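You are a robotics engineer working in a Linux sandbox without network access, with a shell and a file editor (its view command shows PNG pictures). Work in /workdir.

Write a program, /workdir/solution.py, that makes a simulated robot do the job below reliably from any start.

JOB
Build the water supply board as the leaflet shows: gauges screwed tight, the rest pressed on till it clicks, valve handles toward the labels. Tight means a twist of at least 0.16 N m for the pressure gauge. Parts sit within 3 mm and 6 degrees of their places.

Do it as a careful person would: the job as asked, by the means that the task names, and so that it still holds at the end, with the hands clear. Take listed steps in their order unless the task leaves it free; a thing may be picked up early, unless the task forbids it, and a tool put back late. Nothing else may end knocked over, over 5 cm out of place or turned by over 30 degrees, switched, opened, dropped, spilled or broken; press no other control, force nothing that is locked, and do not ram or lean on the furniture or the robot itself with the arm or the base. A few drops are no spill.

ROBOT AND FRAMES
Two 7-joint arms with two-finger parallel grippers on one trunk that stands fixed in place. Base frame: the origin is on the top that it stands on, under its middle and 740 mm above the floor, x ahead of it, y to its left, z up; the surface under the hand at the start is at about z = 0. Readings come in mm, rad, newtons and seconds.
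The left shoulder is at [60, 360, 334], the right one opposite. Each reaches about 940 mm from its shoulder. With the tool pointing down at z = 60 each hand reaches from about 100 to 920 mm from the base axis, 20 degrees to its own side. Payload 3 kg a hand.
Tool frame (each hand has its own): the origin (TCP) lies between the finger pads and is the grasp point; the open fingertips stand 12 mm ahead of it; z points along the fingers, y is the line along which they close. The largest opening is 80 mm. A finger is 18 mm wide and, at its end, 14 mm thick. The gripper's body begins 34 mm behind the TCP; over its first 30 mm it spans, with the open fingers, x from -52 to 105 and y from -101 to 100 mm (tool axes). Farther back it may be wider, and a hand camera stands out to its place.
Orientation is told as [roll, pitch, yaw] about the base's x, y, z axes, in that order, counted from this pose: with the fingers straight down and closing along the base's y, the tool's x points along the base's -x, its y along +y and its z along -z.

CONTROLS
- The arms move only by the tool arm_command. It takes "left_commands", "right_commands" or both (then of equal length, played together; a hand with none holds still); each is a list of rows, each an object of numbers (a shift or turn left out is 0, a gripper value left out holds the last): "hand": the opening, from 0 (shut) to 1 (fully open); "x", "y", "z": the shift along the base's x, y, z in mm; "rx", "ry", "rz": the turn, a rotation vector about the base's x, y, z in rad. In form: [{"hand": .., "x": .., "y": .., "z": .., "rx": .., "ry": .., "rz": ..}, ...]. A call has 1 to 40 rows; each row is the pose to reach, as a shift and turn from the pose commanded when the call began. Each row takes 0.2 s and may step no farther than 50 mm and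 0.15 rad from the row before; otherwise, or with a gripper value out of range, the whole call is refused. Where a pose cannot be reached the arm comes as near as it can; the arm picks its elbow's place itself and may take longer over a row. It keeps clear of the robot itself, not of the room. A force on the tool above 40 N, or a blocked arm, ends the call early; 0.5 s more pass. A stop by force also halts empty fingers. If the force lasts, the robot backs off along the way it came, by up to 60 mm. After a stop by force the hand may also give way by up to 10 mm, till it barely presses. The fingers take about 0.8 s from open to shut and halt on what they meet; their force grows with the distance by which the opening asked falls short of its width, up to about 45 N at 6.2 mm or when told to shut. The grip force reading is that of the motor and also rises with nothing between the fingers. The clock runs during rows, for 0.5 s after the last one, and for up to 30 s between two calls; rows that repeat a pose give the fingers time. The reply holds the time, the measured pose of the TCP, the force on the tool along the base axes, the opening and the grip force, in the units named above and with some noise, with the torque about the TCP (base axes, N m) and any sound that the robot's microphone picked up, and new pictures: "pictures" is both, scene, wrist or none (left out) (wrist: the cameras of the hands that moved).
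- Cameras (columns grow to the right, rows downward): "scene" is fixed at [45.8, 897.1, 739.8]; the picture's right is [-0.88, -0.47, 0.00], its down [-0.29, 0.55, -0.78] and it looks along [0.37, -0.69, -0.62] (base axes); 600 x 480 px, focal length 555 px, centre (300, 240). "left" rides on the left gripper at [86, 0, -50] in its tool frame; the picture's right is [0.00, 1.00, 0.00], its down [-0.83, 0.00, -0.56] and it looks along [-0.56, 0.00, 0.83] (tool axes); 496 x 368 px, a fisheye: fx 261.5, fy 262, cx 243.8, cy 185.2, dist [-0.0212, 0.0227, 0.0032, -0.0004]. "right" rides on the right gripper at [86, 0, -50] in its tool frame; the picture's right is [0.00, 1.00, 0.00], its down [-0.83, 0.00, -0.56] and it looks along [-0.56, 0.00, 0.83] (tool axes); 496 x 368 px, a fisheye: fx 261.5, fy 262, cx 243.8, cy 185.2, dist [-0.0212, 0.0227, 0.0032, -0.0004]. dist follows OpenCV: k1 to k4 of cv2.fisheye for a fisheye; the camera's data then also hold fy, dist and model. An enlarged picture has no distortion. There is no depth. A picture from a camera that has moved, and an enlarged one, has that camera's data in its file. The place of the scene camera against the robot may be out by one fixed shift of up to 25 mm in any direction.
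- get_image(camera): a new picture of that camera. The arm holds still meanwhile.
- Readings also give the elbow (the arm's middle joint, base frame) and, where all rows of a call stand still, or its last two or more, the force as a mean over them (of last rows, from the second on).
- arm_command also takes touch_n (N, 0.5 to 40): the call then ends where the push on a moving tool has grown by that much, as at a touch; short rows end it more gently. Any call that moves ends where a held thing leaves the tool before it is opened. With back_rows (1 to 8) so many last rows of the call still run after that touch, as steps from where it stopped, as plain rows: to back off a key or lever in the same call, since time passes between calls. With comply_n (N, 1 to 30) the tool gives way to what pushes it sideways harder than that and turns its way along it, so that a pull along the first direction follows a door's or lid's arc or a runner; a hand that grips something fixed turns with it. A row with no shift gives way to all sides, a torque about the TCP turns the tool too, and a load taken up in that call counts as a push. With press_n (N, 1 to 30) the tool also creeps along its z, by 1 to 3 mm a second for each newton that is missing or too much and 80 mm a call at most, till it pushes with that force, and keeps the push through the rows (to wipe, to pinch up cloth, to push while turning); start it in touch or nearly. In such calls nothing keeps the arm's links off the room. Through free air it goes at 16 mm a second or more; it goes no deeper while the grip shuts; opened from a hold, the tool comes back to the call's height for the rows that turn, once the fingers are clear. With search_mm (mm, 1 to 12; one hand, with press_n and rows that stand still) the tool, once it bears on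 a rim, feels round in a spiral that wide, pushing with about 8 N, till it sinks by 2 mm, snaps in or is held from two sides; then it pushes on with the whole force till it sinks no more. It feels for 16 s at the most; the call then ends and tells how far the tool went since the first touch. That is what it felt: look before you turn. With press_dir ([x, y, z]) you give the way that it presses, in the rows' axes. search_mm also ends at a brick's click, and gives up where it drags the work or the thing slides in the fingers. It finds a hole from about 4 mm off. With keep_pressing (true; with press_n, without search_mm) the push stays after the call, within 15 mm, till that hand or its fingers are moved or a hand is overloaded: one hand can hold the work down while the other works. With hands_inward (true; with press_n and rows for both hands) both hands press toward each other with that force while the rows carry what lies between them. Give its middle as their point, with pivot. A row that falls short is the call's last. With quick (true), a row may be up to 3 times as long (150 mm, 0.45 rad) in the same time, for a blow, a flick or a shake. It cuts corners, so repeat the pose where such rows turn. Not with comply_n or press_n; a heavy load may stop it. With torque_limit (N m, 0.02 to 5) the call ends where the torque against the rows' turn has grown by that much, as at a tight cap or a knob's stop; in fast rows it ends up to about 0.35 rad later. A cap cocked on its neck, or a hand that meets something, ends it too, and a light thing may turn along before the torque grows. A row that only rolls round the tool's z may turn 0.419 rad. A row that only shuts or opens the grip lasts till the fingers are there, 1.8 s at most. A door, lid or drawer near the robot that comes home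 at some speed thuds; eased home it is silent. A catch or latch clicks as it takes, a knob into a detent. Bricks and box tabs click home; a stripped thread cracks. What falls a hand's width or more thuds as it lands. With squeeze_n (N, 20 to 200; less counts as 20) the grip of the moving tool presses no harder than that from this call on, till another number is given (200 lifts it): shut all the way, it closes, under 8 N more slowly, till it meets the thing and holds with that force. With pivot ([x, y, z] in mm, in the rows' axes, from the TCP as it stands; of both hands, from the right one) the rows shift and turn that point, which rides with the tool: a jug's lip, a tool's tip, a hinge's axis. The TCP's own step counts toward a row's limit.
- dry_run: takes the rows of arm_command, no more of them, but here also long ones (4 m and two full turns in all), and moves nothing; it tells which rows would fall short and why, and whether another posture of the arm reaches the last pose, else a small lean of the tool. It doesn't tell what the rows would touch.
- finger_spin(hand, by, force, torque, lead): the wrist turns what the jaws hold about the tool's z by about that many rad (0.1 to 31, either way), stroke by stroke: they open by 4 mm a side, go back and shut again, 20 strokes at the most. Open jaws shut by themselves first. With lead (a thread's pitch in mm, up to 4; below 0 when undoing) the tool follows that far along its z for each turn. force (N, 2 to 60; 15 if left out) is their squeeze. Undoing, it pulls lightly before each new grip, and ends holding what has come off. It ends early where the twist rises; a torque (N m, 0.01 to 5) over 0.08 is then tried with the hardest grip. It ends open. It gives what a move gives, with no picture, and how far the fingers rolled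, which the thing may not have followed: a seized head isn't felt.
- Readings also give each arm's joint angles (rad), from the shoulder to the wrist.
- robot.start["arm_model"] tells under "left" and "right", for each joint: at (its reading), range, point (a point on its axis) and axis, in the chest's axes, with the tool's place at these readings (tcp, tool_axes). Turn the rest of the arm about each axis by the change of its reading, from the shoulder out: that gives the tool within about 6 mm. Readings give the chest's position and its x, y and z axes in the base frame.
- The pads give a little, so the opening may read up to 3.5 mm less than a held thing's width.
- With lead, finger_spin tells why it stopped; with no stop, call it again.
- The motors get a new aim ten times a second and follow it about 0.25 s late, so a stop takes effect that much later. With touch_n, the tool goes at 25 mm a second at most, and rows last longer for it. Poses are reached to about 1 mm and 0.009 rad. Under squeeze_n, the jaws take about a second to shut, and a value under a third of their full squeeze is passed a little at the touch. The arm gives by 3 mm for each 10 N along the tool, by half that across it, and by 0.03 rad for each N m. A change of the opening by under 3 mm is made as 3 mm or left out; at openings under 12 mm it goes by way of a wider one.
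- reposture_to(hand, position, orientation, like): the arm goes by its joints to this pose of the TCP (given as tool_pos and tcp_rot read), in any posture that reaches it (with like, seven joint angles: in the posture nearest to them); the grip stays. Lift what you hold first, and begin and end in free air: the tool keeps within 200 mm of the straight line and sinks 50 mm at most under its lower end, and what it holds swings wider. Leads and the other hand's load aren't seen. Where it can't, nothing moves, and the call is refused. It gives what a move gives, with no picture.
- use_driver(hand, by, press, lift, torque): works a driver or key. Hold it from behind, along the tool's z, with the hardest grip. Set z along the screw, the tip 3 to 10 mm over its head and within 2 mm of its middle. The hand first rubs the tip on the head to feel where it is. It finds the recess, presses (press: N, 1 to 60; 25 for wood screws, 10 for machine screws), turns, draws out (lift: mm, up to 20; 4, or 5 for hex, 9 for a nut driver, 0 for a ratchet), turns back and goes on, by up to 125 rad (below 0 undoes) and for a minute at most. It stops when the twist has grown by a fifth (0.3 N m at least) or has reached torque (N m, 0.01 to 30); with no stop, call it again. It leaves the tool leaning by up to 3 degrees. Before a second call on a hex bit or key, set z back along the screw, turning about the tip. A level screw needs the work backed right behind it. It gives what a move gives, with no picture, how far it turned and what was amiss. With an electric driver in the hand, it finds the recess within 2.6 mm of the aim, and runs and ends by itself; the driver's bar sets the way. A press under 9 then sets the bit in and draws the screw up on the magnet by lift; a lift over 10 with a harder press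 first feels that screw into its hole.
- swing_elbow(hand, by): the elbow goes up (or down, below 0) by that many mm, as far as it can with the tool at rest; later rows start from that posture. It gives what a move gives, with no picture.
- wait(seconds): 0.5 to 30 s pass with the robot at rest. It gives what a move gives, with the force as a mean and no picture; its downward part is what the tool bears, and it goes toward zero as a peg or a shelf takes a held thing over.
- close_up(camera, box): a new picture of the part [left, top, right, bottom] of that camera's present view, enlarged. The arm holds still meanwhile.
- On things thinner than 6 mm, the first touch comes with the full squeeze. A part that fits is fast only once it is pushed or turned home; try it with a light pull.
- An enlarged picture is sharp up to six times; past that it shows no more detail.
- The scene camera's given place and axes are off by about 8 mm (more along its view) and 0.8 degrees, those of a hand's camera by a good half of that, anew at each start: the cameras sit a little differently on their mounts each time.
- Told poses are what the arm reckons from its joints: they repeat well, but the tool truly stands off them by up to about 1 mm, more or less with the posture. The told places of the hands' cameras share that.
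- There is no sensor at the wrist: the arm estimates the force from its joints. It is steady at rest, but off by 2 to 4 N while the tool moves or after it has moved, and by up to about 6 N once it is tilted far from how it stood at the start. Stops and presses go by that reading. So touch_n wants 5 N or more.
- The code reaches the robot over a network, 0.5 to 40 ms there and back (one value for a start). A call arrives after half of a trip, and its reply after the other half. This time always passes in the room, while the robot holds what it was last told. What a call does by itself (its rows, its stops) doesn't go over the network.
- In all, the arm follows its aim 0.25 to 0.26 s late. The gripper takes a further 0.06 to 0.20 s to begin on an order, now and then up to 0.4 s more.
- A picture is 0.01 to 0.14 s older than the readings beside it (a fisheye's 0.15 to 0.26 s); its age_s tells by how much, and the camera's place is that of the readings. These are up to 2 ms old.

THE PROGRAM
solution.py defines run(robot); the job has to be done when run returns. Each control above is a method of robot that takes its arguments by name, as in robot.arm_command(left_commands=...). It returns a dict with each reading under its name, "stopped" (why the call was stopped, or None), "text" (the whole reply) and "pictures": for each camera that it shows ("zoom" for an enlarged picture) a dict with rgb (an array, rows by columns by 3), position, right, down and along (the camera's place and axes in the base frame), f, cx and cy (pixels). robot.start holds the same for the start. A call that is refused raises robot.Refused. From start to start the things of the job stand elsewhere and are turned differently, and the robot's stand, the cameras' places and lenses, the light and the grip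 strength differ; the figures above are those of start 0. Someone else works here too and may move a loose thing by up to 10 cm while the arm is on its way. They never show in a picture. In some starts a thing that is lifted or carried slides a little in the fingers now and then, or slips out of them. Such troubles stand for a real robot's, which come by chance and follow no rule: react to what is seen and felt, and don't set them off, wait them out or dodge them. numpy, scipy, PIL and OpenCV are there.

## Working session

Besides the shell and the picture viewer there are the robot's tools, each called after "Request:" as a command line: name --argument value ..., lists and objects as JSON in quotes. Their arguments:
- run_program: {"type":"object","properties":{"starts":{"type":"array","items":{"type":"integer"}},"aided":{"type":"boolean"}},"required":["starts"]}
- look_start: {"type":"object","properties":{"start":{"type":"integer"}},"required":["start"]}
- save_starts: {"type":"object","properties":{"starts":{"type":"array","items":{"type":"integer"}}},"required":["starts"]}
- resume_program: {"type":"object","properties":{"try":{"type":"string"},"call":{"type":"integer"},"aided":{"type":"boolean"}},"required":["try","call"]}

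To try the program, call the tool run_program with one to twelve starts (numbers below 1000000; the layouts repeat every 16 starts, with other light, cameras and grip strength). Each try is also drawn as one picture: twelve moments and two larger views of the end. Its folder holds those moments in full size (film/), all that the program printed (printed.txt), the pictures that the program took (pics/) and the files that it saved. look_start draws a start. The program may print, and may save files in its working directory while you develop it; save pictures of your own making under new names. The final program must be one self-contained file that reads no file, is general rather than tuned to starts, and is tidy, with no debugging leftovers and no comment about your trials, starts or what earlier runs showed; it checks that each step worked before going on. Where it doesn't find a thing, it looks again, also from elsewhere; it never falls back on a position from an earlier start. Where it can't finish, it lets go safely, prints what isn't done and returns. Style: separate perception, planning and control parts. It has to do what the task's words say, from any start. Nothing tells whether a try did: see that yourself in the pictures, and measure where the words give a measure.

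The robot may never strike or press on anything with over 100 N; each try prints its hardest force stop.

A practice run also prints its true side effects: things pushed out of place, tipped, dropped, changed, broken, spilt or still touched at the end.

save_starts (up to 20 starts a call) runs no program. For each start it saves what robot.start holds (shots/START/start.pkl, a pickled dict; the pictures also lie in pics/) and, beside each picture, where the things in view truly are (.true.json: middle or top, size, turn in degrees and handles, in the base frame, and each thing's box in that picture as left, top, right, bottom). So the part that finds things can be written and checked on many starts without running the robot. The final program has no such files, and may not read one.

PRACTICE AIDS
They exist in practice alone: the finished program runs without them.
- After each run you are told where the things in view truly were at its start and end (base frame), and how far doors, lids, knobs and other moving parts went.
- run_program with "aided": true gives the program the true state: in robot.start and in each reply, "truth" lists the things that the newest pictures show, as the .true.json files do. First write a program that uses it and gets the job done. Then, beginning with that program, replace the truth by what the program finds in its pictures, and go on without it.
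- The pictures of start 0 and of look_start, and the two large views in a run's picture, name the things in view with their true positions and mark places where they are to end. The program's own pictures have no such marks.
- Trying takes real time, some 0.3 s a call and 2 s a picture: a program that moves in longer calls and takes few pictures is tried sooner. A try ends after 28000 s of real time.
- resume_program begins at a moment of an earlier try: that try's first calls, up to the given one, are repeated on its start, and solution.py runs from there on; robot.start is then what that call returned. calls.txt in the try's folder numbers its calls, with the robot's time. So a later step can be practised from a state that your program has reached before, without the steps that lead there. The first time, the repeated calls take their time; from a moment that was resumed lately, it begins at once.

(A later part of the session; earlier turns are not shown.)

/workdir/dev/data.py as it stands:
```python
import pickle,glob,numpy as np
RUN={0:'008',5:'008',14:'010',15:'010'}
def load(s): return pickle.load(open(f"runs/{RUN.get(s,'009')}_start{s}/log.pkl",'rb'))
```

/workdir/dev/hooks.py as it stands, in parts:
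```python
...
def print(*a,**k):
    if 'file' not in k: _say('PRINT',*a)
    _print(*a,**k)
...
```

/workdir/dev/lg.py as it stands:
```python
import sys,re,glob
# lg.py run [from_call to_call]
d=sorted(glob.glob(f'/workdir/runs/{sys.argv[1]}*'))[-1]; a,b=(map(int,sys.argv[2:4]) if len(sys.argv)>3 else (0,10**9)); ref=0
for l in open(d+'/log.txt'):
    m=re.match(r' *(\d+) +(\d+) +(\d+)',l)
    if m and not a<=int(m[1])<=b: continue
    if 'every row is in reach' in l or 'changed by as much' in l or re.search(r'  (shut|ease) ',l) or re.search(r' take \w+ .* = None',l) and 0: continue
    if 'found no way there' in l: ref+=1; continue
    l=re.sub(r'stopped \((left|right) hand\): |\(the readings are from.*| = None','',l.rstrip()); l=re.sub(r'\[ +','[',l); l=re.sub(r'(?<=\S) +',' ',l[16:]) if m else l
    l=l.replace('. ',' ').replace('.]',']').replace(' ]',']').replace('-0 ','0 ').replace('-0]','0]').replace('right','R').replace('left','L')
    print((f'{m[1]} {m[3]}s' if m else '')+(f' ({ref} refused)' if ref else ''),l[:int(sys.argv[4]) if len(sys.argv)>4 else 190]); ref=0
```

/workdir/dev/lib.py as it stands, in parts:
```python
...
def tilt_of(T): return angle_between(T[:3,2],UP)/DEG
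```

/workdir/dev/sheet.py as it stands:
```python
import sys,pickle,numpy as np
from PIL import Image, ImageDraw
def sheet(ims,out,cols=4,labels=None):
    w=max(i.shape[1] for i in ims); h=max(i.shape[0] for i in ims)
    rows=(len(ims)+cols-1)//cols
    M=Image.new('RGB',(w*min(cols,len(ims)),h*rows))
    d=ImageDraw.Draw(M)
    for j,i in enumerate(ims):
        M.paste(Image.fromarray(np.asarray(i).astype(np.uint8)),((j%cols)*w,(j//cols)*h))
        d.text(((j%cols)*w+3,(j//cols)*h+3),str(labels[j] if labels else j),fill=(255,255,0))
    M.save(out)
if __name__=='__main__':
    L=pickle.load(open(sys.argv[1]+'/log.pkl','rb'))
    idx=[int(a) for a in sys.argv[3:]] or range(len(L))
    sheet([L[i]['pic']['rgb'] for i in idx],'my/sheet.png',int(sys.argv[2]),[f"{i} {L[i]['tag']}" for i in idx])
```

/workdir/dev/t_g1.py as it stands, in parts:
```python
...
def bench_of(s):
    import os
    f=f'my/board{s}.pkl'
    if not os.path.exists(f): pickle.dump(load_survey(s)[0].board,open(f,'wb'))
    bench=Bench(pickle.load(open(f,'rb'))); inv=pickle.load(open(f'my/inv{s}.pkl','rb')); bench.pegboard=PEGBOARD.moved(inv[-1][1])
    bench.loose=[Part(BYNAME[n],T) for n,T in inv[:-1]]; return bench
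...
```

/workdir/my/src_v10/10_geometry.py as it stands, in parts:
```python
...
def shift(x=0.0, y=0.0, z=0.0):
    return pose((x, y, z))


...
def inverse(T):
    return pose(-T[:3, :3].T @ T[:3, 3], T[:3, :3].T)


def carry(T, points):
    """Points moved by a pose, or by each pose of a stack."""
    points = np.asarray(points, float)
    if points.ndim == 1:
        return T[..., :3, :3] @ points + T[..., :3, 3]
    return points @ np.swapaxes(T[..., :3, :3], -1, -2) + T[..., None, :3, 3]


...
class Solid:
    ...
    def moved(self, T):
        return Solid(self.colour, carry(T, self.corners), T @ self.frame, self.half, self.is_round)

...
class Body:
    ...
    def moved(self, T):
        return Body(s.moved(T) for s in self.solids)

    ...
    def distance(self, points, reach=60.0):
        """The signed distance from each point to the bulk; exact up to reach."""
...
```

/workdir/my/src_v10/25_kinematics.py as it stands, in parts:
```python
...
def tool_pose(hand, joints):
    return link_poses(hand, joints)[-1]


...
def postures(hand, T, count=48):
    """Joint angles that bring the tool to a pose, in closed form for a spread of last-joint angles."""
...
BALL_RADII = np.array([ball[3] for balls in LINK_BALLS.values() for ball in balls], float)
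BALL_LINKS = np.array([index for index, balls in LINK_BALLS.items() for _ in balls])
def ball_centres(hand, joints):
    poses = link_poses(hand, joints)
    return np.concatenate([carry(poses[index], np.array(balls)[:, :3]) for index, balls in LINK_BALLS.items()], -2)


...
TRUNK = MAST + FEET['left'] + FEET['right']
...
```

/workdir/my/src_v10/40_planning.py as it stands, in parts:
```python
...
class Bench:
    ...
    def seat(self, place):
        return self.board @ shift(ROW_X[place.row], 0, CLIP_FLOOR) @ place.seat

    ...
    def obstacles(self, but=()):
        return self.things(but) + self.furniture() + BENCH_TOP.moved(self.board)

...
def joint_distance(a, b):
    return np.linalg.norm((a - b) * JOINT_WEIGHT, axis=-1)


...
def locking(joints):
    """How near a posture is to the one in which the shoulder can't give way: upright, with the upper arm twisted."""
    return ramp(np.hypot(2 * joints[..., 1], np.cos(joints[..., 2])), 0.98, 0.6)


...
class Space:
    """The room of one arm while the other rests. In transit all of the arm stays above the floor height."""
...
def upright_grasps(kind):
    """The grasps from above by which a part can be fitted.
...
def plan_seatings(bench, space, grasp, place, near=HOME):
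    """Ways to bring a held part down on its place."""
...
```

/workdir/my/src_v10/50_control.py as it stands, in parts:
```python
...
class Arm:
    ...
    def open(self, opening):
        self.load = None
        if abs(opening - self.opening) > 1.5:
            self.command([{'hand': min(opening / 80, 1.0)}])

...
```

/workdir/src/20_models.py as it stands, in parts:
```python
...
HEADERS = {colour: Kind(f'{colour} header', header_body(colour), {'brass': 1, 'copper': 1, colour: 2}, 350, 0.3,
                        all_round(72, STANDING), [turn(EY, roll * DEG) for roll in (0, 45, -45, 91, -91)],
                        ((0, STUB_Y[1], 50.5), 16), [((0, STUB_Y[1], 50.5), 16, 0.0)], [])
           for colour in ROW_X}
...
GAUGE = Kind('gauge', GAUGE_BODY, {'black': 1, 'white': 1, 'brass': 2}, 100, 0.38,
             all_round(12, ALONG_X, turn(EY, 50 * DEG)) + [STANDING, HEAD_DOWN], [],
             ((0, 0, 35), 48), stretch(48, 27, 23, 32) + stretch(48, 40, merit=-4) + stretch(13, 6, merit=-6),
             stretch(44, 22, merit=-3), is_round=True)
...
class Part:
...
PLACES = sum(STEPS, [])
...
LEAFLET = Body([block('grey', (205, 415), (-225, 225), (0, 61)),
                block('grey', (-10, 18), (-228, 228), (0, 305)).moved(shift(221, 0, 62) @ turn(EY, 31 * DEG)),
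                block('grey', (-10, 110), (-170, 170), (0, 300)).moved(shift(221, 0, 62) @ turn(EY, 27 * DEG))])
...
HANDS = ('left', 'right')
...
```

```bash
cd /workdir; export OMP_NUM_THREADS=1; cat > dev/t_y2.py <<'E'
exec(open('/workdir/dev/t_g1.py').read().split("if __name__")[0])
for s in (0,1,2,5,8,15):
    b=bench_of(s); b.loose=[]
    for place in PLACES:
        out=[]
        for h in HANDS:
            sp=Space(h,b,b.obstacles()); gs=upright_grasps(place.kind); gs=gs[:1] if place.kind.is_round else gs
            ways=[w for g in gs for w in plan_seatings(b,sp,g,place)]
            if not ways: out.append(f'{h[0]} -                 '); continue
            w=min(ways,key=lambda w:w.cost); q=w.posture
            for T in w.poses[1:]: o=postures(h,T,144); q=o[joint_distance(o,q).argmin()]
            out.append(f'{h[0]} {w.cost:4.1f} lock {locking(q):.1f} {q[:4].round(1)}')
        if place.kind is GAUGE or any('lock 0.%d'%k in o for o in out for k in range(4,10)) or any('lock 1' in o for o in out): print(s,b.seat(place)[:2,3].round(),place.kind.name[:9],*out,sep=' | ')
        b.fitted[place]=Part(place.kind,b.seat(place))
E
python dev/t_y2.py
```

```text
0 | [274. 113.] | gauge | l  5.6 lock 0.0 [-0.4 -0.5  1.6  2.9] | r  2.5 lock 0.0 [0.7 0.4 0.5 2.3]
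0 | [386. 113.] | gauge | l  2.4 lock 0.0 [0.3 0.1 0.3 2.7] | r  2.4 lock 0.0 [0.6 0.5 0.3 2.1]
1 | [274.  14.] | gauge | l  2.8 lock 0.0 [0.7 0.1 0.3 2.7] | r  2.7 lock 0.0 [0.9 0.1 0.2 2.6]
1 | [386.  14.] | gauge | l  2.3 lock 0.0 [0.3 0.3 0.5 2.5] | r  2.3 lock 0.0 [0.5 0.3 0.4 2.4]
2 | [ 224. -155.] | blue head | l  2.7 lock 0.0 [0.8 0.5 0.4 2.1] | r  9.6 lock 0.8 [-0.6 -0.3  1.5  2.9]
2 | [224. -37.] | gauge | l  4.4 lock 0.0 [-0.2  0.5  1.2  2.6] | r  3.4 lock 0.1 [ 0.8 -0.   0.3  2.8]
2 | [336. -37.] | gauge | l  2.4 lock 0.0 [0.3 0.3 0.6 2.4] | r  2.4 lock 0.0 [0.6 0.1 0.3 2.6]
5 | [274. 213.] | gauge | l -                  | r  2.7 lock 0.0 [0.9 0.5 0.3 2. ]
5 | [386. 213.] | gauge | l  2.9 lock 0.0 [ 0.2 -0.   0.2  2.9] | r  2.7 lock 0.0 [0.7 0.7 0.4 1.8]
8 | [274. 163.] | gauge | l -                  | r  2.5 lock 0.0 [0.8 0.4 0.4 2.2]
8 | [386. 163.] | gauge | l  2.6 lock 0.0 [ 0.7  0.  -0.1  2.8] | r  2.5 lock 0.0 [0.7 0.6 0.4 2. ]
15 | [275.  63.] | gauge | l  4.3 lock 0.0 [-0.5 -0.5  1.7  2.7] | r  2.5 lock 0.0 [0.5 0.3 0.5 2.5]
15 | [387.  63.] | gauge | l  4.3 lock 0.0 [ 1.2  0.2 -0.4  2.6] | r  2.3 lock 0.0 [0.5 0.4 0.4 2.3]
```

```bash
cd /workdir; export OMP_NUM_THREADS=1; cat > dev/t_y3.py <<'E'
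from lib import *
local=[g for g in upright_grasps(HEADERS['blue'])]
for q in ([1.227,1.522,-1.808,2.236,0.78,2.524,1.37],[1.21,1.58,-1.83,2.23,0.8,2.62,1.34]):
  q=np.array(q); T=tool_pose('right',q); C=ball_centres('right',q)
  for g in local:
    P=T@inverse(g.local); p=Part(HEADERS['blue'],P)
    if abs(tilt_of(P)-46)>8: continue
    S=carry(P,p.kind.samples); d=np.linalg.norm(S[:,None]-C,axis=-1).min(0)-BALL_RADII
    print(p.centre,round(tilt_of(P)),{int(l):round(d[BALL_LINKS==l].min()) for l in set(BALL_LINKS)},'leaflet',LEAFLET.moved(shift(330,-105)).distance(S,300).min(),'trunk',TRUNK.distance(S,300).min(),'arm-trunk',(TRUNK.distance(C,300)-BALL_RADII)[BALL_LINKS>2].min())
E
cd dev; python t_y3.py | cut -c1-420
```

```text
[ 351.01 -331.94  266.11] 53 {2: 133, 3: 62, 4: 13, 5: 6, 6: 121, 7: 72, 8: -13} leaflet 213.40744 trunk 186.56857 arm-trunk 78.054931640625
[ 356.46 -329.26  264.02] 45 {2: 145, 3: 60, 4: 9, 5: -1, 6: 124, 7: 75, 8: -11} leaflet 202.284 trunk 199.60071 arm-trunk 78.054931640625
[ 353.46 -349.51  249.94] 53 {2: 134, 3: 72, 4: 35, 5: 16, 6: 121, 7: 72, 8: -13} leaflet 213.41748 trunk 186.5347 arm-trunk 78.054931640625
[ 358.91 -346.82  247.85] 45 {2: 145, 3: 74, 4: 32, 5: 12, 6: 120, 7: 71, 8: -13} leaflet 202.29462 trunk 199.60071 arm-trunk 78.054931640625
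[ 358.01 -315.95  268.74] 47 {2: 151, 3: 62, 4: -13, 5: -16, 6: 124, 7: 75, 8: -11} leaflet 196.97316 trunk 202.85364 arm-trunk 81.44514465332031
[ 359.69 -332.96  251.9 ] 47 {2: 151, 3: 69, 4: 9, 5: -6, 6: 120, 7: 71, 8: -13} leaflet 197.05696 trunk 202.78607 arm-trunk 81.44514465332031
```

View /workdir/my/o.png

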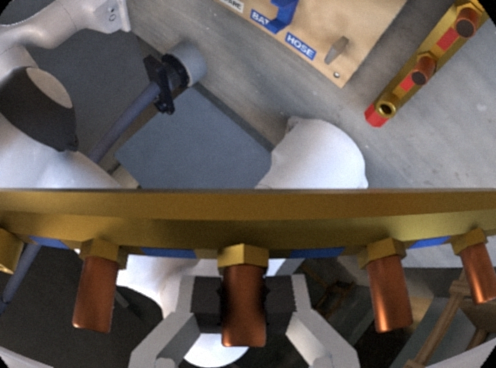

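```bash
cd /workdir; export OMP_NUM_THREADS=1; for s in 62 59 45 77; do echo == $s; python dev/lg.py 037_start$s 0 10000 420 | grep -E -A1 "survey|Setback" | grep -v "^--" | grep -E "= None|=  ?<|Setback|survey|= $" | cut -c1-420; done
```

```text
== 62
49 56s   survey None
514 1472s   PRINT Setback: no end stop was found.
514 1472s   survey None
660 1723s   PRINT Setback: no end stop was found.
660 1723s   survey None
== 59
50 62s   survey None
227 1052s   PRINT Setback: the blue valve is no longer where it was.
227 1052s   survey [544.1 199.3 23.2]
247 1115s   survey None
682 2000s   PRINT Setback: no end stop was found.
682 2000s   survey None
== 45
49 62s   survey None
540 1465s   PRINT Setback: the end stop is no longer where it was.
540 1465s   survey [197.1 54.5 12.2]
575 1587s   PRINT Setback: the end stop is no longer where it was.
575 1587s   survey [318.4 114.8 15.6]
== 77
47 54s   survey None
523 1502s   PRINT Setback: the end stop slipped out of the R hand.
524 1503s   survey [338.3 328.5 96.7]
549 1583s   survey None
734 1936s   PRINT Setback: the end stop is no longer where it was.
```

```bash
cd /workdir; export OMP_NUM_THREADS=1; for s in 62 59 45 77; do echo == $s; grep -E -A1 " survey " runs/037_start$s/log.txt | grep -v "^--" | sed -E 's/ +/ /g; s/valve/v/g; s/header/h/g; s/end stop/STOP/g' | cut -c1-420;  done; python dev/lg.py 037_start45 528 580 200;  python dev/lg.py 037_start77 715 760 200; python dev/lg.py 037_start59 200 230 200
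```

```text
== 62
 49 52 56 survey None
 194 206 779 = None <blue h [458, -471, 32] t0> <red h [456, -359, 32] t0> <STOP [105, 106, 12] t90> <red v [188, 100, 21] t74> <blue v [548, 60, 23] t58> <blue v [10, 191, 15] t94> <blue v [330, 216, 28] t80> <blue v [314, 134, 15] t111> <red v [306, 299, 24] t94> <STOP [481, 221, 21] t90> <gauge [589, 161, 22] t0> <gauge [305, 418, 22] t0>
 514 798 1472 survey None
 660 961 1722 = None <red v [188, 100, 22] t74> <blue v [546, 58, 26] t60> <blue v [11, 189, 15] t94> <blue v [330, 217, 28] t80> <blue v [317, 130, 20] t112> <red v [305, 300, 24] t94> <gauge [589, 163, 22] t0>
 660 961 1723 survey None
 826 1167 2053 = None <blue v [11, 189, 15] t94> <gauge [589, 163, 22] t0> <red v [188, 101, 21] t75> <blue v [318, 129, 20] t112> <STOP [517, 64, 12] t90> <blue v [330, 216, 28] t82> <red v [305, 300, 24] t94>
== 59
 50 55 62 survey None
 191 210 958 = None <red h [369, -277, 32] t0> <gauge [480, -9, 22] t0> <blue v [544, 199, 23] t58> <gauge [458, 161, 22] t0> <red v [237, 284, 22] t94> <blue v [465, 302, 24] t94> <blue v [556, 345, 15] t94> <red v [255, 496, 15] t94> <STOP [368, 457, 16] t130> <STOP [455, 433, 21] t90>
 227 302 1052 survey [544.1 199.3 23.2]
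 247 326 1115 = None <red h [369, -277, 32] t0> <red v [237, 284, 22] t94> <red v [255, 496, 15] t94> <STOP [368, 457, 16] t130> <STOP [455, 433, 21] t90> <gauge [453, -427, 50] t0> <gauge [457, 161, 22] t0> <STOP [522, 200, 12] t90> <blue v [464, 302, 24] t94> <blue v [555, 344, 15] t94> <blue v [378, 240, 21] t95>
 247 326 1115 survey None
 401 507 1402 = None <red h [369, -277, 32] t0> <blue h [396, -457, 14] t91> <gauge [424, -382, 24] t90> <blue v [379, 240, 21] t93> <gauge [458, 161, 22] t0> <blue v [550, 197, 23] t58> <red v [237, 285, 22] t93> <STOP [455, 433, 21] t90> <blue v [464, 303, 24] t94> <blue v [556, 345, 15] t94> <red v [254, 497, 15] t94> <STOP [368, 458, 16] t130>
 682 1033 2000 survey None
 829 1195 2294 = None <gauge [424, -382, 24] t90> <STOP [523, 201, 12] t90> <red v [237, 284, 22] t94> <blue v [465, 303, 24] t94> <blue v [556, 345, 15] t94> <red v [255, 497, 15] t94>
== 45
 49 52 62 survey None
 194 220 757 = None <blue h [200, -505, 32] t0> <red h [424, -382, 32] t0> <STOP [197, 55, 12] t90> <STOP [190, 24, 12] t90> <gauge [486, -10, 24] t90> <red v [126, 157, 15] t94> <red v [216, 255, 18] t94> <blue v [381, 153, 26] t74> <gauge [477, 149, 31] t0> <STOP [473, 229, 21] t90> <blue v [624, 190, 15] t94> <STOP [340, 416, 12] t90>
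 540 845 1465 survey [197.1 54.5 12.2]
 567 877 1555 = None <blue v [381, 153, 26] t74> <blue v [624, 190, 15] t94> <gauge [591, 316, 23] t90> <blue v [201, 46, 20] t93> <red v [125, 159, 15] t94> <red v [216, 257, 18] t94> <STOP [318, 115, 16] t180>
 575 915 1587 survey [318.4 114.8 15.6]
 628 981 1700 = None <blue v [624, 190, 15] t94> <red v [125, 159, 15] t94> <blue v [202, 45, 20] t94> <blue v [381, 153, 26] t74> <STOP [319, 116, 16] t180> <red v [218, 256, 18] t94> <gauge [591, 316, 24] t90>
== 77
 47 48 54 survey None
 196 214 823 = None <blue h [200, -503, 32] t0> <red h [423, -381, 32] t0> <blue v [201, 44, 20] t94> <gauge [484, -10, 24] t90> <red v [126, 156, 15] t94> <red v [218, 255, 19] t94> <STOP [320, 113, 16] t180> <blue v [382, 152, 26] t74> <gauge [477, 148, 31] t0> <STOP [473, 227, 21] t90> <blue v [625, 188, 15] t94> <STOP [340, 417, 12] t90>
 524 817 1503 survey [338.3 328.5 96.7]
 549 844 1583 = None <blue v [201, 44, 20] t94> <red v [126, 156, 15] t94> <blue v [625, 188, 15] t94> <gauge [590, 315, 23] t90> <red v [218, 254, 19] t94> <STOP [394, 160, 21] t90> <STOP [382, 129, 17] t71> <STOP [287, 330, 25] t0>
 549 844 1583 survey None
 727 1057 1907 = None <STOP [394, 160, 21] t90> <blue v [201, 43, 20] t93> <red v [126, 156, 16] t93> <blue v [382, 152, 26] t77> <red v [218, 254, 18] t93> <STOP [287, 330, 25] t0> <blue v [625, 188, 15] t94> <gauge [590, 316, 24] t90>
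530 1442s    inspect L end stop on stub 2 of the red header = ([385 -116.6 72.8]t0 [385.5 -116.8 71.8]t0) askew -0.0 high -1.0 #32
531 1443s   clear_board
531 1443s   fit end stop on stub 4 of the red header
531 1443s    fetch end stop on stub 4 of the red header
531 1448s     examine <end stop [197, 55, 12] t90> L
540 1465s     examine <end stop [197, 55, 12] t90> L !! the end stop is no longer where it was
540 1465s   PRINT Setback: the end stop is no longer where it was.
540 1465s   survey [197.1 54.5 12.2]
567 1555s   <blue valve [381, 153, 26] t74> <blue valve [624, 190, 15] t94> <gauge [591, 316, 23] t90> <blue valve [201, 46, 20] t93> <red valve [125, 159, 15] t94> <red valve [216, 257, 18] t94> <end stop [318
567 1555s   fit end stop on stub 4 of the red header
567 1555s    fetch end stop on stub 4 of the red header
567 1556s     examine <end stop [318, 115, 16] t180> L
575 1587s     examine <end stop [318, 115, 16] t180> L !! the end stop is no longer where it was
575 1587s   PRINT Setback: the end stop is no longer where it was.
575 1587s   survey [318.4 114.8 15.6]
727 1907s   <end stop [394, 160, 21] t90> <blue valve [201, 43, 20] t93> <red valve [126, 156, 16] t93> <blue valve [382, 152, 26] t77> <red valve [218, 254, 18] t93> <end stop [287, 330, 25] t0> <blue valve [6
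727 1907s   fit end stop on stub 4 of the red header
727 1907s    fetch end stop on stub 4 of the red header
727 1909s     examine <end stop [394, 160, 21] t90> R
734 1936s     examine <end stop [394, 160, 21] t90> R !! the end stop is no longer where it was
734 1936s   PRINT Setback: the end stop is no longer where it was.
734 1936s   fit end stop on stub 4 of the red header
734 1936s    fetch end stop on stub 4 of the red header
734 1937s     examine <end stop [287, 330, 25] t0> R
741 1947s     = <end stop [286, 332, 25] t0> err[-0.5 0.6 -0.4] tilt 0/0 c0.98
741 1947s     pick_up
750 1956s      recheck R <end stop [286, 332, 25] t0> err[-0.7 -0.8 -0.4] tilt 0/0 #31 s0.91 d[-0.3 -1.4 0.1] r[0 0 -0.1]
752 1959s       feel R [285.3 330.2 33.2]t0 = 0.70 at [285.8 330.6 33] F[-0.4 1.8 1.4] w35.6
753 1960s      take R <end stop [285, 330, 25] t0> UP w24+12 at[0 0 24] m21.8 at [285.8 330.5 33.1] F[-1.1 1.8 0.6] w23.4
758 1971s    set_on R end stop on stub 4 of the red header
759 1972s      check_grip R = ( True) UP w24+12 at[0 0.7 22.6] m21.8 err[-1.1 -0.8 0.7] tilt 0/1 #32 s0.99 d[-0.7 -0.4 1.4] r[0 0 0]
759 1972s     sight_seat R end stop on stub 4 of the red header = [384.6 -237.9 72.9]t0 off[-1.4 -0.3 0] #33 s0.63 d[-1.4 -0.3 0] r[0 0 0]
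204 1004s      recheck R <gauge [481, -9, 22] t0> err[-0.4 -1 0.3] tilt 0/0 #0 s0.59 d[-0.5 -0.5 0.3] r[0 0 -0.2]
206 1007s       feel R [480.6 -9 35.3]t0 = 1.47 at [480.1 -9.8 36.4] F[0.4 1.5 2.3] w60.1
207 1009s      take R <gauge [481, -9, 22] t0> UP w48+12 at[0 0 35] m21.1 at [480.7 -9.7 35.3] F[0.1 0.7 2.8] w46.9
208 1011s     put_down R
209 1012s      check_grip R = ( True) UP w48+12 at[0.3 -0.2 34.9] m21.1 err[-0.9 -0.1 0.2] tilt 0/0 #1 s0.58 d[-0.3 0.1 0.1] r[0 0 0]
215 1028s      feel R [454.2 -426.6 27]t0 = 36.38 at [453.7 -426.3 63.4] F[-0.6 0.4 1.6] w46.9
216 1029s      feel R [454.2 -426.6 27]t0 12 = 36.28 at [453.7 -426.3 63.3] F[-1.1 0.3 3.8] w46.9
218 1035s    examine <blue valve [544, 199, 23] t58> L
227 1052s    examine <blue valve [544, 199, 23] t58> L !! the blue valve is no longer where it was
227 1052s   PRINT Setback: the blue valve is no longer where it was.
227 1052s   survey [544.1 199.3 23.2]
```

```bash
cd /workdir; cat src/35_perception.py
```

```text
# ======================================================================================================
# Perception: finding the board and the parts
# ======================================================================================================

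WOOD = np.array([0.19, 0.0, -0.26])
BARE_WOOD = np.stack(np.meshgrid(np.linspace(-30, -5, 12), np.linspace(-160, 160, 60), [BOARD_TOP]), -1)[:, :, 0]


def match(body, turns, plan, evidence, palette, heights=(0.0,)):
    """Tries a body in each orientation all over the plan.

    evidence holds, for each view, its eye and a picture on the plan that speaks for (above zero) or against
    each colour of the palette. heights are those tried for the body's lowest point.
    Returns (score, pose) for each orientation, best first; the score is an area.
    """
    corners = body.corners()
    middle = (corners.min(0) + corners.max(0)) / 2
    count = int(1.35 * np.linalg.norm(corners - middle, axis=1).max() / plan.step) + 2
    padded = [cv2.copyMakeBorder(e, *[count] * 4, cv2.BORDER_CONSTANT) for _, e in evidence]
    lookups, found = {}, []
    for orientation in turns:
        rest = round((carry(orientation, middle)[2] - carry(orientation, corners)[:, 2].min()) / 2) * 2
        centred = orientation @ pose(-middle)
        placed = body.moved(pose(plan.centre) @ centred)
        maps = [cv2.matchTemplate(picture, plan.draw(placed, eye, palette, count).astype(np.float32), cv2.TM_CCORR)
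                for (eye, _), picture in zip(evidence, padded)]
        best = (-np.inf, None)
        for height in heights:
            z = rest + height
            if z not in lookups:
                places = plan.points * (1, 1, 0) + z * UP
                lookups[z] = places, [(plan.cell(places, eye) + plan.count).astype(np.float32) for eye, _ in evidence]
            places, cells = lookups[z]
            total = sum(cv2.remap(m, c, None, cv2.INTER_LINEAR) for m, c in zip(maps, cells))
            _, score, _, (column, row) = cv2.minMaxLoc(total)
            score *= plan.step ** 2 / len(maps) * (1 - 0.001 * height)
            if score > best[0]:
                best = (score, pose(places[row, column]) @ centred)
        found.append(best)
    return sorted(found, key=lambda entry: -entry[0])


def find_board(view):
    """The rough pose of the board from its wood and its coloured labels, or None."""
    plan = Plan((330, 0, BOARD_TOP), 420, 4)
    seen, palette = plan.colours(view), ('wood', 'red', 'blue')
    evidence = np.stack([seen['wood'] - 0.5, 6 * seen['red'], 6 * seen['blue'] + seen['paper']], -1)
    evidence = (evidence * view.shows(plan.points)[..., None]).astype(np.float32)
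    turns = [turn(UP, yaw) for yaw in np.arange(-60, 61, 2) * DEG]
    score, T = match(BOARD_BASE + BOARD_LABELS, turns, plan, [(view.eye, evidence)], palette)[0]
    return shift(z=-T[2, 3]) @ T if score > 20000 else None


def calibrate(board, views):
    """Finds the board's pose and each camera's true pose and colour cast from views of the labels.

    The finger pads, which must be open in the views, tie each camera to its hand.

    Returns the pose and how well each view agrees with it.
    """
    cameras = list({id(view.calibration): view.calibration for view in views}.values())
    for camera in cameras:
        wood = [np.log(view.sample(carry(board, BARE_WOOD), 1.0) + 6.0).reshape(-1, 3)
                for view in views if view.calibration is camera]
        logs = np.concatenate(wood)
        camera.cast = np.median(logs - logs[:, 1:2], axis=0) - WOOD

    def placed(x):
        for camera, offset in zip(cameras, x[4:].reshape(-1, 6)):
            camera.offset = offset.copy()
        for view in views + bare:
            view.update()
        return board @ pose(x[:3]) @ turn(UP, x[3])

    def misfit(x):
        motion = placed(x) @ back
        return np.concatenate([e.misfit(motion) for e in labels] + [e.misfit(np.eye(4)) for e in pads])

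    bare = [view.uncovered() for view in views]
    spread = np.array([20, 20, 0.3, 0.1] + [5, 5, 10, 0.01, 0.01, 0.01] * len(cameras))
    x = np.r_[np.zeros(4), np.concatenate([camera.offset for camera in cameras])]
    for span in (16, 13, 9, 6, 4, 3, 2, 1.5, 1.5):
        back = inverse(placed(x))
        found = [find_edges(BOARD_LABELS.moved(placed(x)), BOARD_BASE.moved(placed(x)), view, span, 4)
                 for view in views]
        labels = [e for e in found if e]
        if not labels:
            return board, [0.0]
        pads = [find_edges(OPEN_PADS.moved(view.tool), NOTHING, view, min(span, 3), 1.5) for view in bare if span < 5]
        pads = [e for e in pads if e]
        x = solve(misfit, *edge_weights(labels + pads, span), x, spread)
    board = placed(x)
    return board, [agreement(e, board @ back) if e else 0.0 for e in found]


PART_COLOURS = ('brass', 'bore', 'copper', 'red', 'blue', 'black', 'white', 'wood')
DOUBT = 0.4


class Patch:
    """What some views show of a square of the bench, less what the known things account for."""

    def __init__(self, centre, half, step, views, known):
        self.plan, self.eyes = Plan(centre, half, step), [view.eye for view in views]
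        self.evidence = []
        for view in views:
            open_to_view = view.shows(self.plan.points)
            if open_to_view.any():
                open_to_view[open_to_view] = ~view.hides(self.plan.points[open_to_view])
            self.evidence.append({colour: (likeness - np.float32(DOUBT)) * open_to_view
                                  for colour, likeness in self.plan.colours(view).items() if colour in PART_COLOURS})
        self.discount(known)

    def merge(self):
        """Lays the views together, as if all were seen from straight above."""
        stacks = {colour: np.array([evidence[colour] for evidence in self.evidence]) for colour in PART_COLOURS}
        self.evidence = [{colour: (stack.sum(0) / (stack != 0).sum(0).clip(1, None)).astype(np.float32)
                          for colour, stack in stacks.items()}]
        self.eyes = [self.plan.centre + 1e5 * UP]
        return self

    def masks(self, body):
        for eye, evidence in zip(self.eyes, self.evidence):
            yield cv2.dilate(self.plan.draw(body, eye, ('any',)), np.ones((3, 3), np.uint8)) > 0, evidence

    def discount(self, body):
        near = body.near(self.plan.centre, 1.5 * self.plan.count * self.plan.step + 40)
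        for mask, evidence in self.masks(Body(s for s in near.solids if s.colour != 'wood')):
            for picture in evidence.values():
                picture[mask] = 0

    def forget(self, body, colours):
        for mask, evidence in self.masks(body):
            for colour in colours:
                evidence[colour][mask] = -DOUBT

    def amount(self, colour):
        """The largest area of a colour that any view shows."""
        return max((evidence[colour] > 0).sum() for evidence in self.evidence) * self.plan.step ** 2

    def search(self, kind, turns):
        """The best score and pose for a kind of part in each of these orientations, best first."""
        pictures = [(eye, np.stack([evidence[c] * weight for c, weight in kind.colours.items()], -1))
                    for eye, evidence in zip(self.eyes, self.evidence)]
        return match(kind.body, turns, self.plan, pictures, tuple(kind.colours), (0, 5, 10, 16))

    def confirms(self, part):
        """Whether a part's colours show where they should: all but white, which may lie in the shade, a little;
        and one plainly. That must be a light one, unless the outline leaves no doubt."""
        palette = tuple(part.kind.colours)
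        counts, sums = np.full(len(palette), 1e-3), np.zeros(len(palette))
        for eye, evidence in zip(self.eyes, self.evidence):
            pictures = np.stack([evidence[colour] for colour in palette], -1)
            masks = self.plan.draw(part.body, eye, palette) * (pictures != 0)
            counts += masks.sum((0, 1))
            sums += (masks * (pictures + DOUBT)).sum((0, 1))
        shares = {colour: total / count for colour, total, count in zip(palette, sums, counts)
                  if count * self.plan.step ** 2 > 100 * len(self.eyes)}
        plain = [colour for colour, share in shares.items() if share > 0.5]
        is_certain = part.certainty > (0.48 if part.kind in FITTINGS else 0.4)
        return (any(colour in ('brass', 'white') or is_certain for colour in plain)
                and all(share > 0.22 for colour, share in shares.items() if colour not in ('white', 'copper')))


def settle(part, known):
    """Sets a part down on the bench or the board under it; one that is round is turned to have its x on top."""
    corners = part.body.corners()
    gaps = corners[:, 2].copy()
    for solid in known.solids:
        if solid.colour == 'wood' and not solid.is_round:
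            over = (np.abs(carry(inverse(solid.frame), corners)) < solid.half - 3)[:, :2].all(1)
            gaps[over] = np.minimum(gaps, corners[:, 2] - solid.corners[:, 2].max())[over]
    if abs(gaps.min()) < 7:
        part.pose = shift(z=-gaps.min()) @ part.pose
    if part.kind.is_round:
        part.pose = part.pose @ turn(UP, heading(part.pose[2]))
    return part


def refine(part, views, known):
    """Finds how a part rests near where it is thought to be. Returns None if the views don't bear it out."""
    kind = part.kind
    patch = Patch(part.centre, 1.2 * kind.radius + 10, max(1.2, kind.radius / 60), views, known)
    near = known.near(part.centre, kind.radius + 30)
    ranked = patch.search(kind, [pose(axes=part.pose[:3, :3]) @ lean for lean in kind.leans] or kind.rests)
    if ranked[0][0] <= 0:
        return None
    fits = [fit_pose(kind.body, T, views, near, (6, 6, 3, 0.001, 0.001, 0.3))
            for score, T in ranked[:6] if score > 0.6 * ranked[0][0]]
    score, T = ranked[0]
    for _ in range(6):
        better = patch.search(kind, [pose(axes=T[:3, :3]) @ turn(axis, side * 6 / kind.radius)
                                     for axis in np.eye(3)[:2 if kind.is_round else 3] for side in (1, -1)])[0]
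        if better[0] < 1.01 * score:
            break
        score, T = better
    starts = [T, max(fits, key=lambda fit: fit[1])[0]]
    leaning = [fit_pose(kind.body, start, views, near, (6, 6, 4, 0.2, 0.2, 0.2)) for start in starts]
    doubt = 0.06 if kind in FITTINGS else 0.15
    part = Part(kind, *max(fits + [(T, agreed - doubt) for T, agreed in leaning], key=lambda fit: fit[1]))
    return settle(part, near) if part.certainty > kind.least_certainty and patch.confirms(part) else None


def clear_views(body, views, count=3):
    """The few views that together show a body best."""
    points = body.centres
    merits = np.array([(view.shows(points) & ~view.hides(points)) * unit(view.eye - points)[:, 2] ** 3
                       / view.grain(points.mean(0)) for view in views])
    sights = unit(np.array([view.eye for view in views]) - points.mean(0))
    need, chosen = np.ones(len(points)), []
    while len(chosen) < count and (merits @ need).max() > 0:
        best = np.argmax(merits @ need)
        need[merits[best] > 0] /= 3
        merits[sights @ sights[best] > np.cos(12 * DEG)] /= 10
        merits[best] = 0
        chosen.append(views[best])
    return chosen


def find_parts(patch, views, known, kinds):
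    """The parts of these kinds that a patch shows."""
    found = []
    for kind in kinds:
        last = np.inf
        for _ in range(6):
            if any(patch.amount(colour) < 50 for colour in kind.colours if colour in ROW_X):
                break
            score, T = patch.search(kind, kind.rests)[0]
            if score < kind.least_score or np.isclose(score, last):
                break
            rough, last = Part(kind, T), score
            best = clear_views(rough.body, views, 5 if kind in HEADERS.values() else 3)
            part = refine(rough, best, known) if best else None
            if part:
                known += part.body
                found.append(part)
            elif kind is not STOP:
                patch.forget(rough.body, set(kind.colours) - {'brass'})
                continue
            patch.discount((part or rough).body)
    return found


def find_pegboard(patch, views, known):
    """The pose of the pegboard, from its wood, or None."""
    seen = patch.evidence[0]
    evidence = (np.maximum(seen['wood'], seen['brass'] / 2) * (known.distance(patch.plan.points) > 3))[..., None]
    turns = [turn(UP, yaw) for yaw in np.arange(-90, 90, 4) * DEG]
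    score, T = match(PEGBOARD_PLATE, turns, patch.plan, [(patch.eyes[0], evidence)], ('wood',))[0]
    if score < 8000:
        return None
    return fit_pose(PEGBOARD_PLATE, shift(z=-T[2, 3]) @ T, clear_views(PEGBOARD.moved(T), views, 5), known,
                    (10, 10, 0.01, 1e-4, 1e-4, 0.1), (10, 6, 4, 3))[0]


def shows_spin(part, views, others):
    """Whether the views can tell how a part is turned about its axis: a valve must show them its handle."""
    if part.kind not in VALVES.values():
        return not part.kind.is_round
    colours = np.concatenate([outline_points(part.body, others, view, 1.5)[2] for view in views])
    return np.isin(colours, list(ROW_X)).sum() > 8


def find_spin(part, views, others):
    """The pose of a valve, turned about its axis to where the colour of its handle shows best."""
    colour, spins = part.kind.body.solids[-1].colour, np.arange(-180, 180, 2) * DEG
    scores, plan = -4 * np.abs(spins), Plan((0, 0, 0), 42, 0.6)
    for view in views:
        hub = carry(part.pose, (0, 0, 35))
        facing = pose(hub, axes_from(view.eye - hub, view.frame[:3, 0]))
        points, back = carry(facing, plan.points), inverse(facing)
        eye, scene = carry(back, view.eye), others.in_line(view.eye, hub, 60)
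        evidence = (view.colours(points, 0.6)[colour] - 0.2) * view.shows(points)
        evidence[(evidence < 0) & (view.cover + scene).blocks(view.eye, points)] = 0
        evidence[cv2.dilate(plan.draw(scene.moved(back), eye, (colour,)), np.ones((7, 7), np.uint8)) > 0] = 0
        for k, spin in enumerate(spins):
            drawn = plan.draw(part.kind.body.moved(back @ part.pose @ turn(UP, spin)), eye, (colour,))[..., 0]
            scores[k] += (drawn * evidence).sum() * plan.step ** 2
    return part.pose @ turn(UP, spins[scores.argmax()])


def likely_holds(part, tool):
    """Batches of poses that a part may have in the fingers: as thought; or square to the pads and swung."""
    yield [part.pose]
    axis, closing, tcp = part.pose[:3, 2], tool[:3, 1], pose(tool[:3, 3])
    along = (axis @ closing) * closing
    square = unit(along if abs(axis @ closing) > 0.8 else axis - along)
    T = tcp @ turn(unit(np.cross(axis, square)), angle_between(axis, square)) @ inverse(tcp) @ part.pose
    yield [tcp @ turn(closing, swing * DEG) @ inverse(tcp) @ T for swing in (0, 20, -20, 40, -40)]


SURE_HOLD = 0.42


def fit_held(part, tool, views, others):
    """The pose of a held part, which lies centred between the pads, and how well the views agree."""
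    def fit(start, swing=0.2, spans=(12, 8, 5, 3, 2, 1.2)):
        axes = np.roll(axes_from(tool[:3, 1], start[:3, 2] + 0.01 * tool[:3, 2]), -1, axis=1)
        spin = 0.2 if shows_spin(Part(part.kind, start), views, others) else 0.001
        return fit_pose(part.kind.body, start, views, others, (4, 1.5, 5, 0.002, swing, spin), spans, axes)

    best = fit(part.pose, 0.002, (7, 5, 3, 2, 1.2))
    for starts in likely_holds(part, tool):
        other = max(map(fit, starts), key=lambda found: found[1])
        best = other if other[1] > best[1] + 0.05 else best
        if best[1] > SURE_HOLD:
            break
    if part.kind in VALVES.values():
        other = fit(find_spin(Part(part.kind, best[0]), views, others), spans=(3, 2, 1.2))
        best = other if other[1] > best[1] + 0.08 else best
    return best


def find_seat(bench, place, view, held=NOTHING):
    """The pose of a place as one view shows it: by the header that it is on, or else by the board's labels."""
    header = bench.fitted.get(HEADER_PLACES[place.row]) if place.kind in FITTINGS else None
    if header:
        marks, others = header.body.near(bench.seat(place)[:3, 3], 15), bench.things([header])
    else:
        marks = BOARD_LABELS.moved(bench.board)
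        others = sum((part.body for part in bench.fitted.values()), BOARD_BASE.moved(bench.board))
    error, score = fit_pose(marks, np.eye(4), [view], others + held, (1.5, 1.5, 0.01, 1e-4, 1e-4, 0.003), (3, 2, 1.2))
    return (error if score > 0.25 else np.eye(4)) @ bench.seat(place)


def find_seated(kind, seat, view, others):
    """The pose of a part on its seat, where it may stand high or turned; None if the view doesn't show it."""
    def fit(start, spin, spans):
        return fit_pose(kind.body, start, [view], others, (0.4, 0.4, 5, 1e-4, 1e-4, spin), spans)

    low, high = (fit(shift(z=height) @ seat, 1e-4 if kind in FITTINGS else 0.2, (8, 5, 3, 2, 1.2))
                 for height in (0, 10))
    T, score = high if high[1] > low[1] + 0.02 else low
    if kind in VALVES.values():
        T, score = fit(find_spin(Part(kind, T), [view], others), 0.2, (3, 2, 2, 1.2))
    return T if score > 0.24 else None


class Tile:
    """A square of the bench and the enlarged pictures taken of it."""

    def __init__(self, centre, half, furniture):
        self.centre, self.half, self.views = centre, half, []
        points = Plan(centre, half - 10, (half - 10) / 2.999).points.reshape(-1, 3)
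        self.points = points[furniture.distance(points) > 12]
        self.times_seen = np.zeros(len(self.points))

    def holds(self, point, border=0):
        return np.abs(point - self.centre)[:2].max() < self.half + border

    def unseen(self):
        return self.points[self.times_seen < 2]

    def is_seen(self):
        return len(self.unseen()) <= 2

    def gains_by(self, view):
        """Whether an enlargement of this view would add much."""
        sight, points = view.eye - self.centre, self.unseen()
        if self.is_seen() or unit(sight)[2] < np.sin(52 * DEG) or not view.shows(self.centre, 70):
            return False
        return (all(angle_between(sight, other.eye - self.centre) > 22 * DEG for other in self.views)
                and np.mean(view.shows(points) & ~view.hides(points)) > 0.8)

    def add(self, view):
        self.views.append(view)
        self.times_seen += view.shows(self.points) & ~view.hides(self.points)

    def parts(self, views, known, kinds):
        """The parts of these kinds that lie in the square. The views, which may be others', serve to pose them."""
        patch = Patch(self.centre, self.half + 45, 2.5, self.views[:4], known)
        return [part for part in find_parts(patch, views, known, kinds)
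                if self.holds(part.centre, 10) and TRUNK.distance(part.centre) > 0]
```

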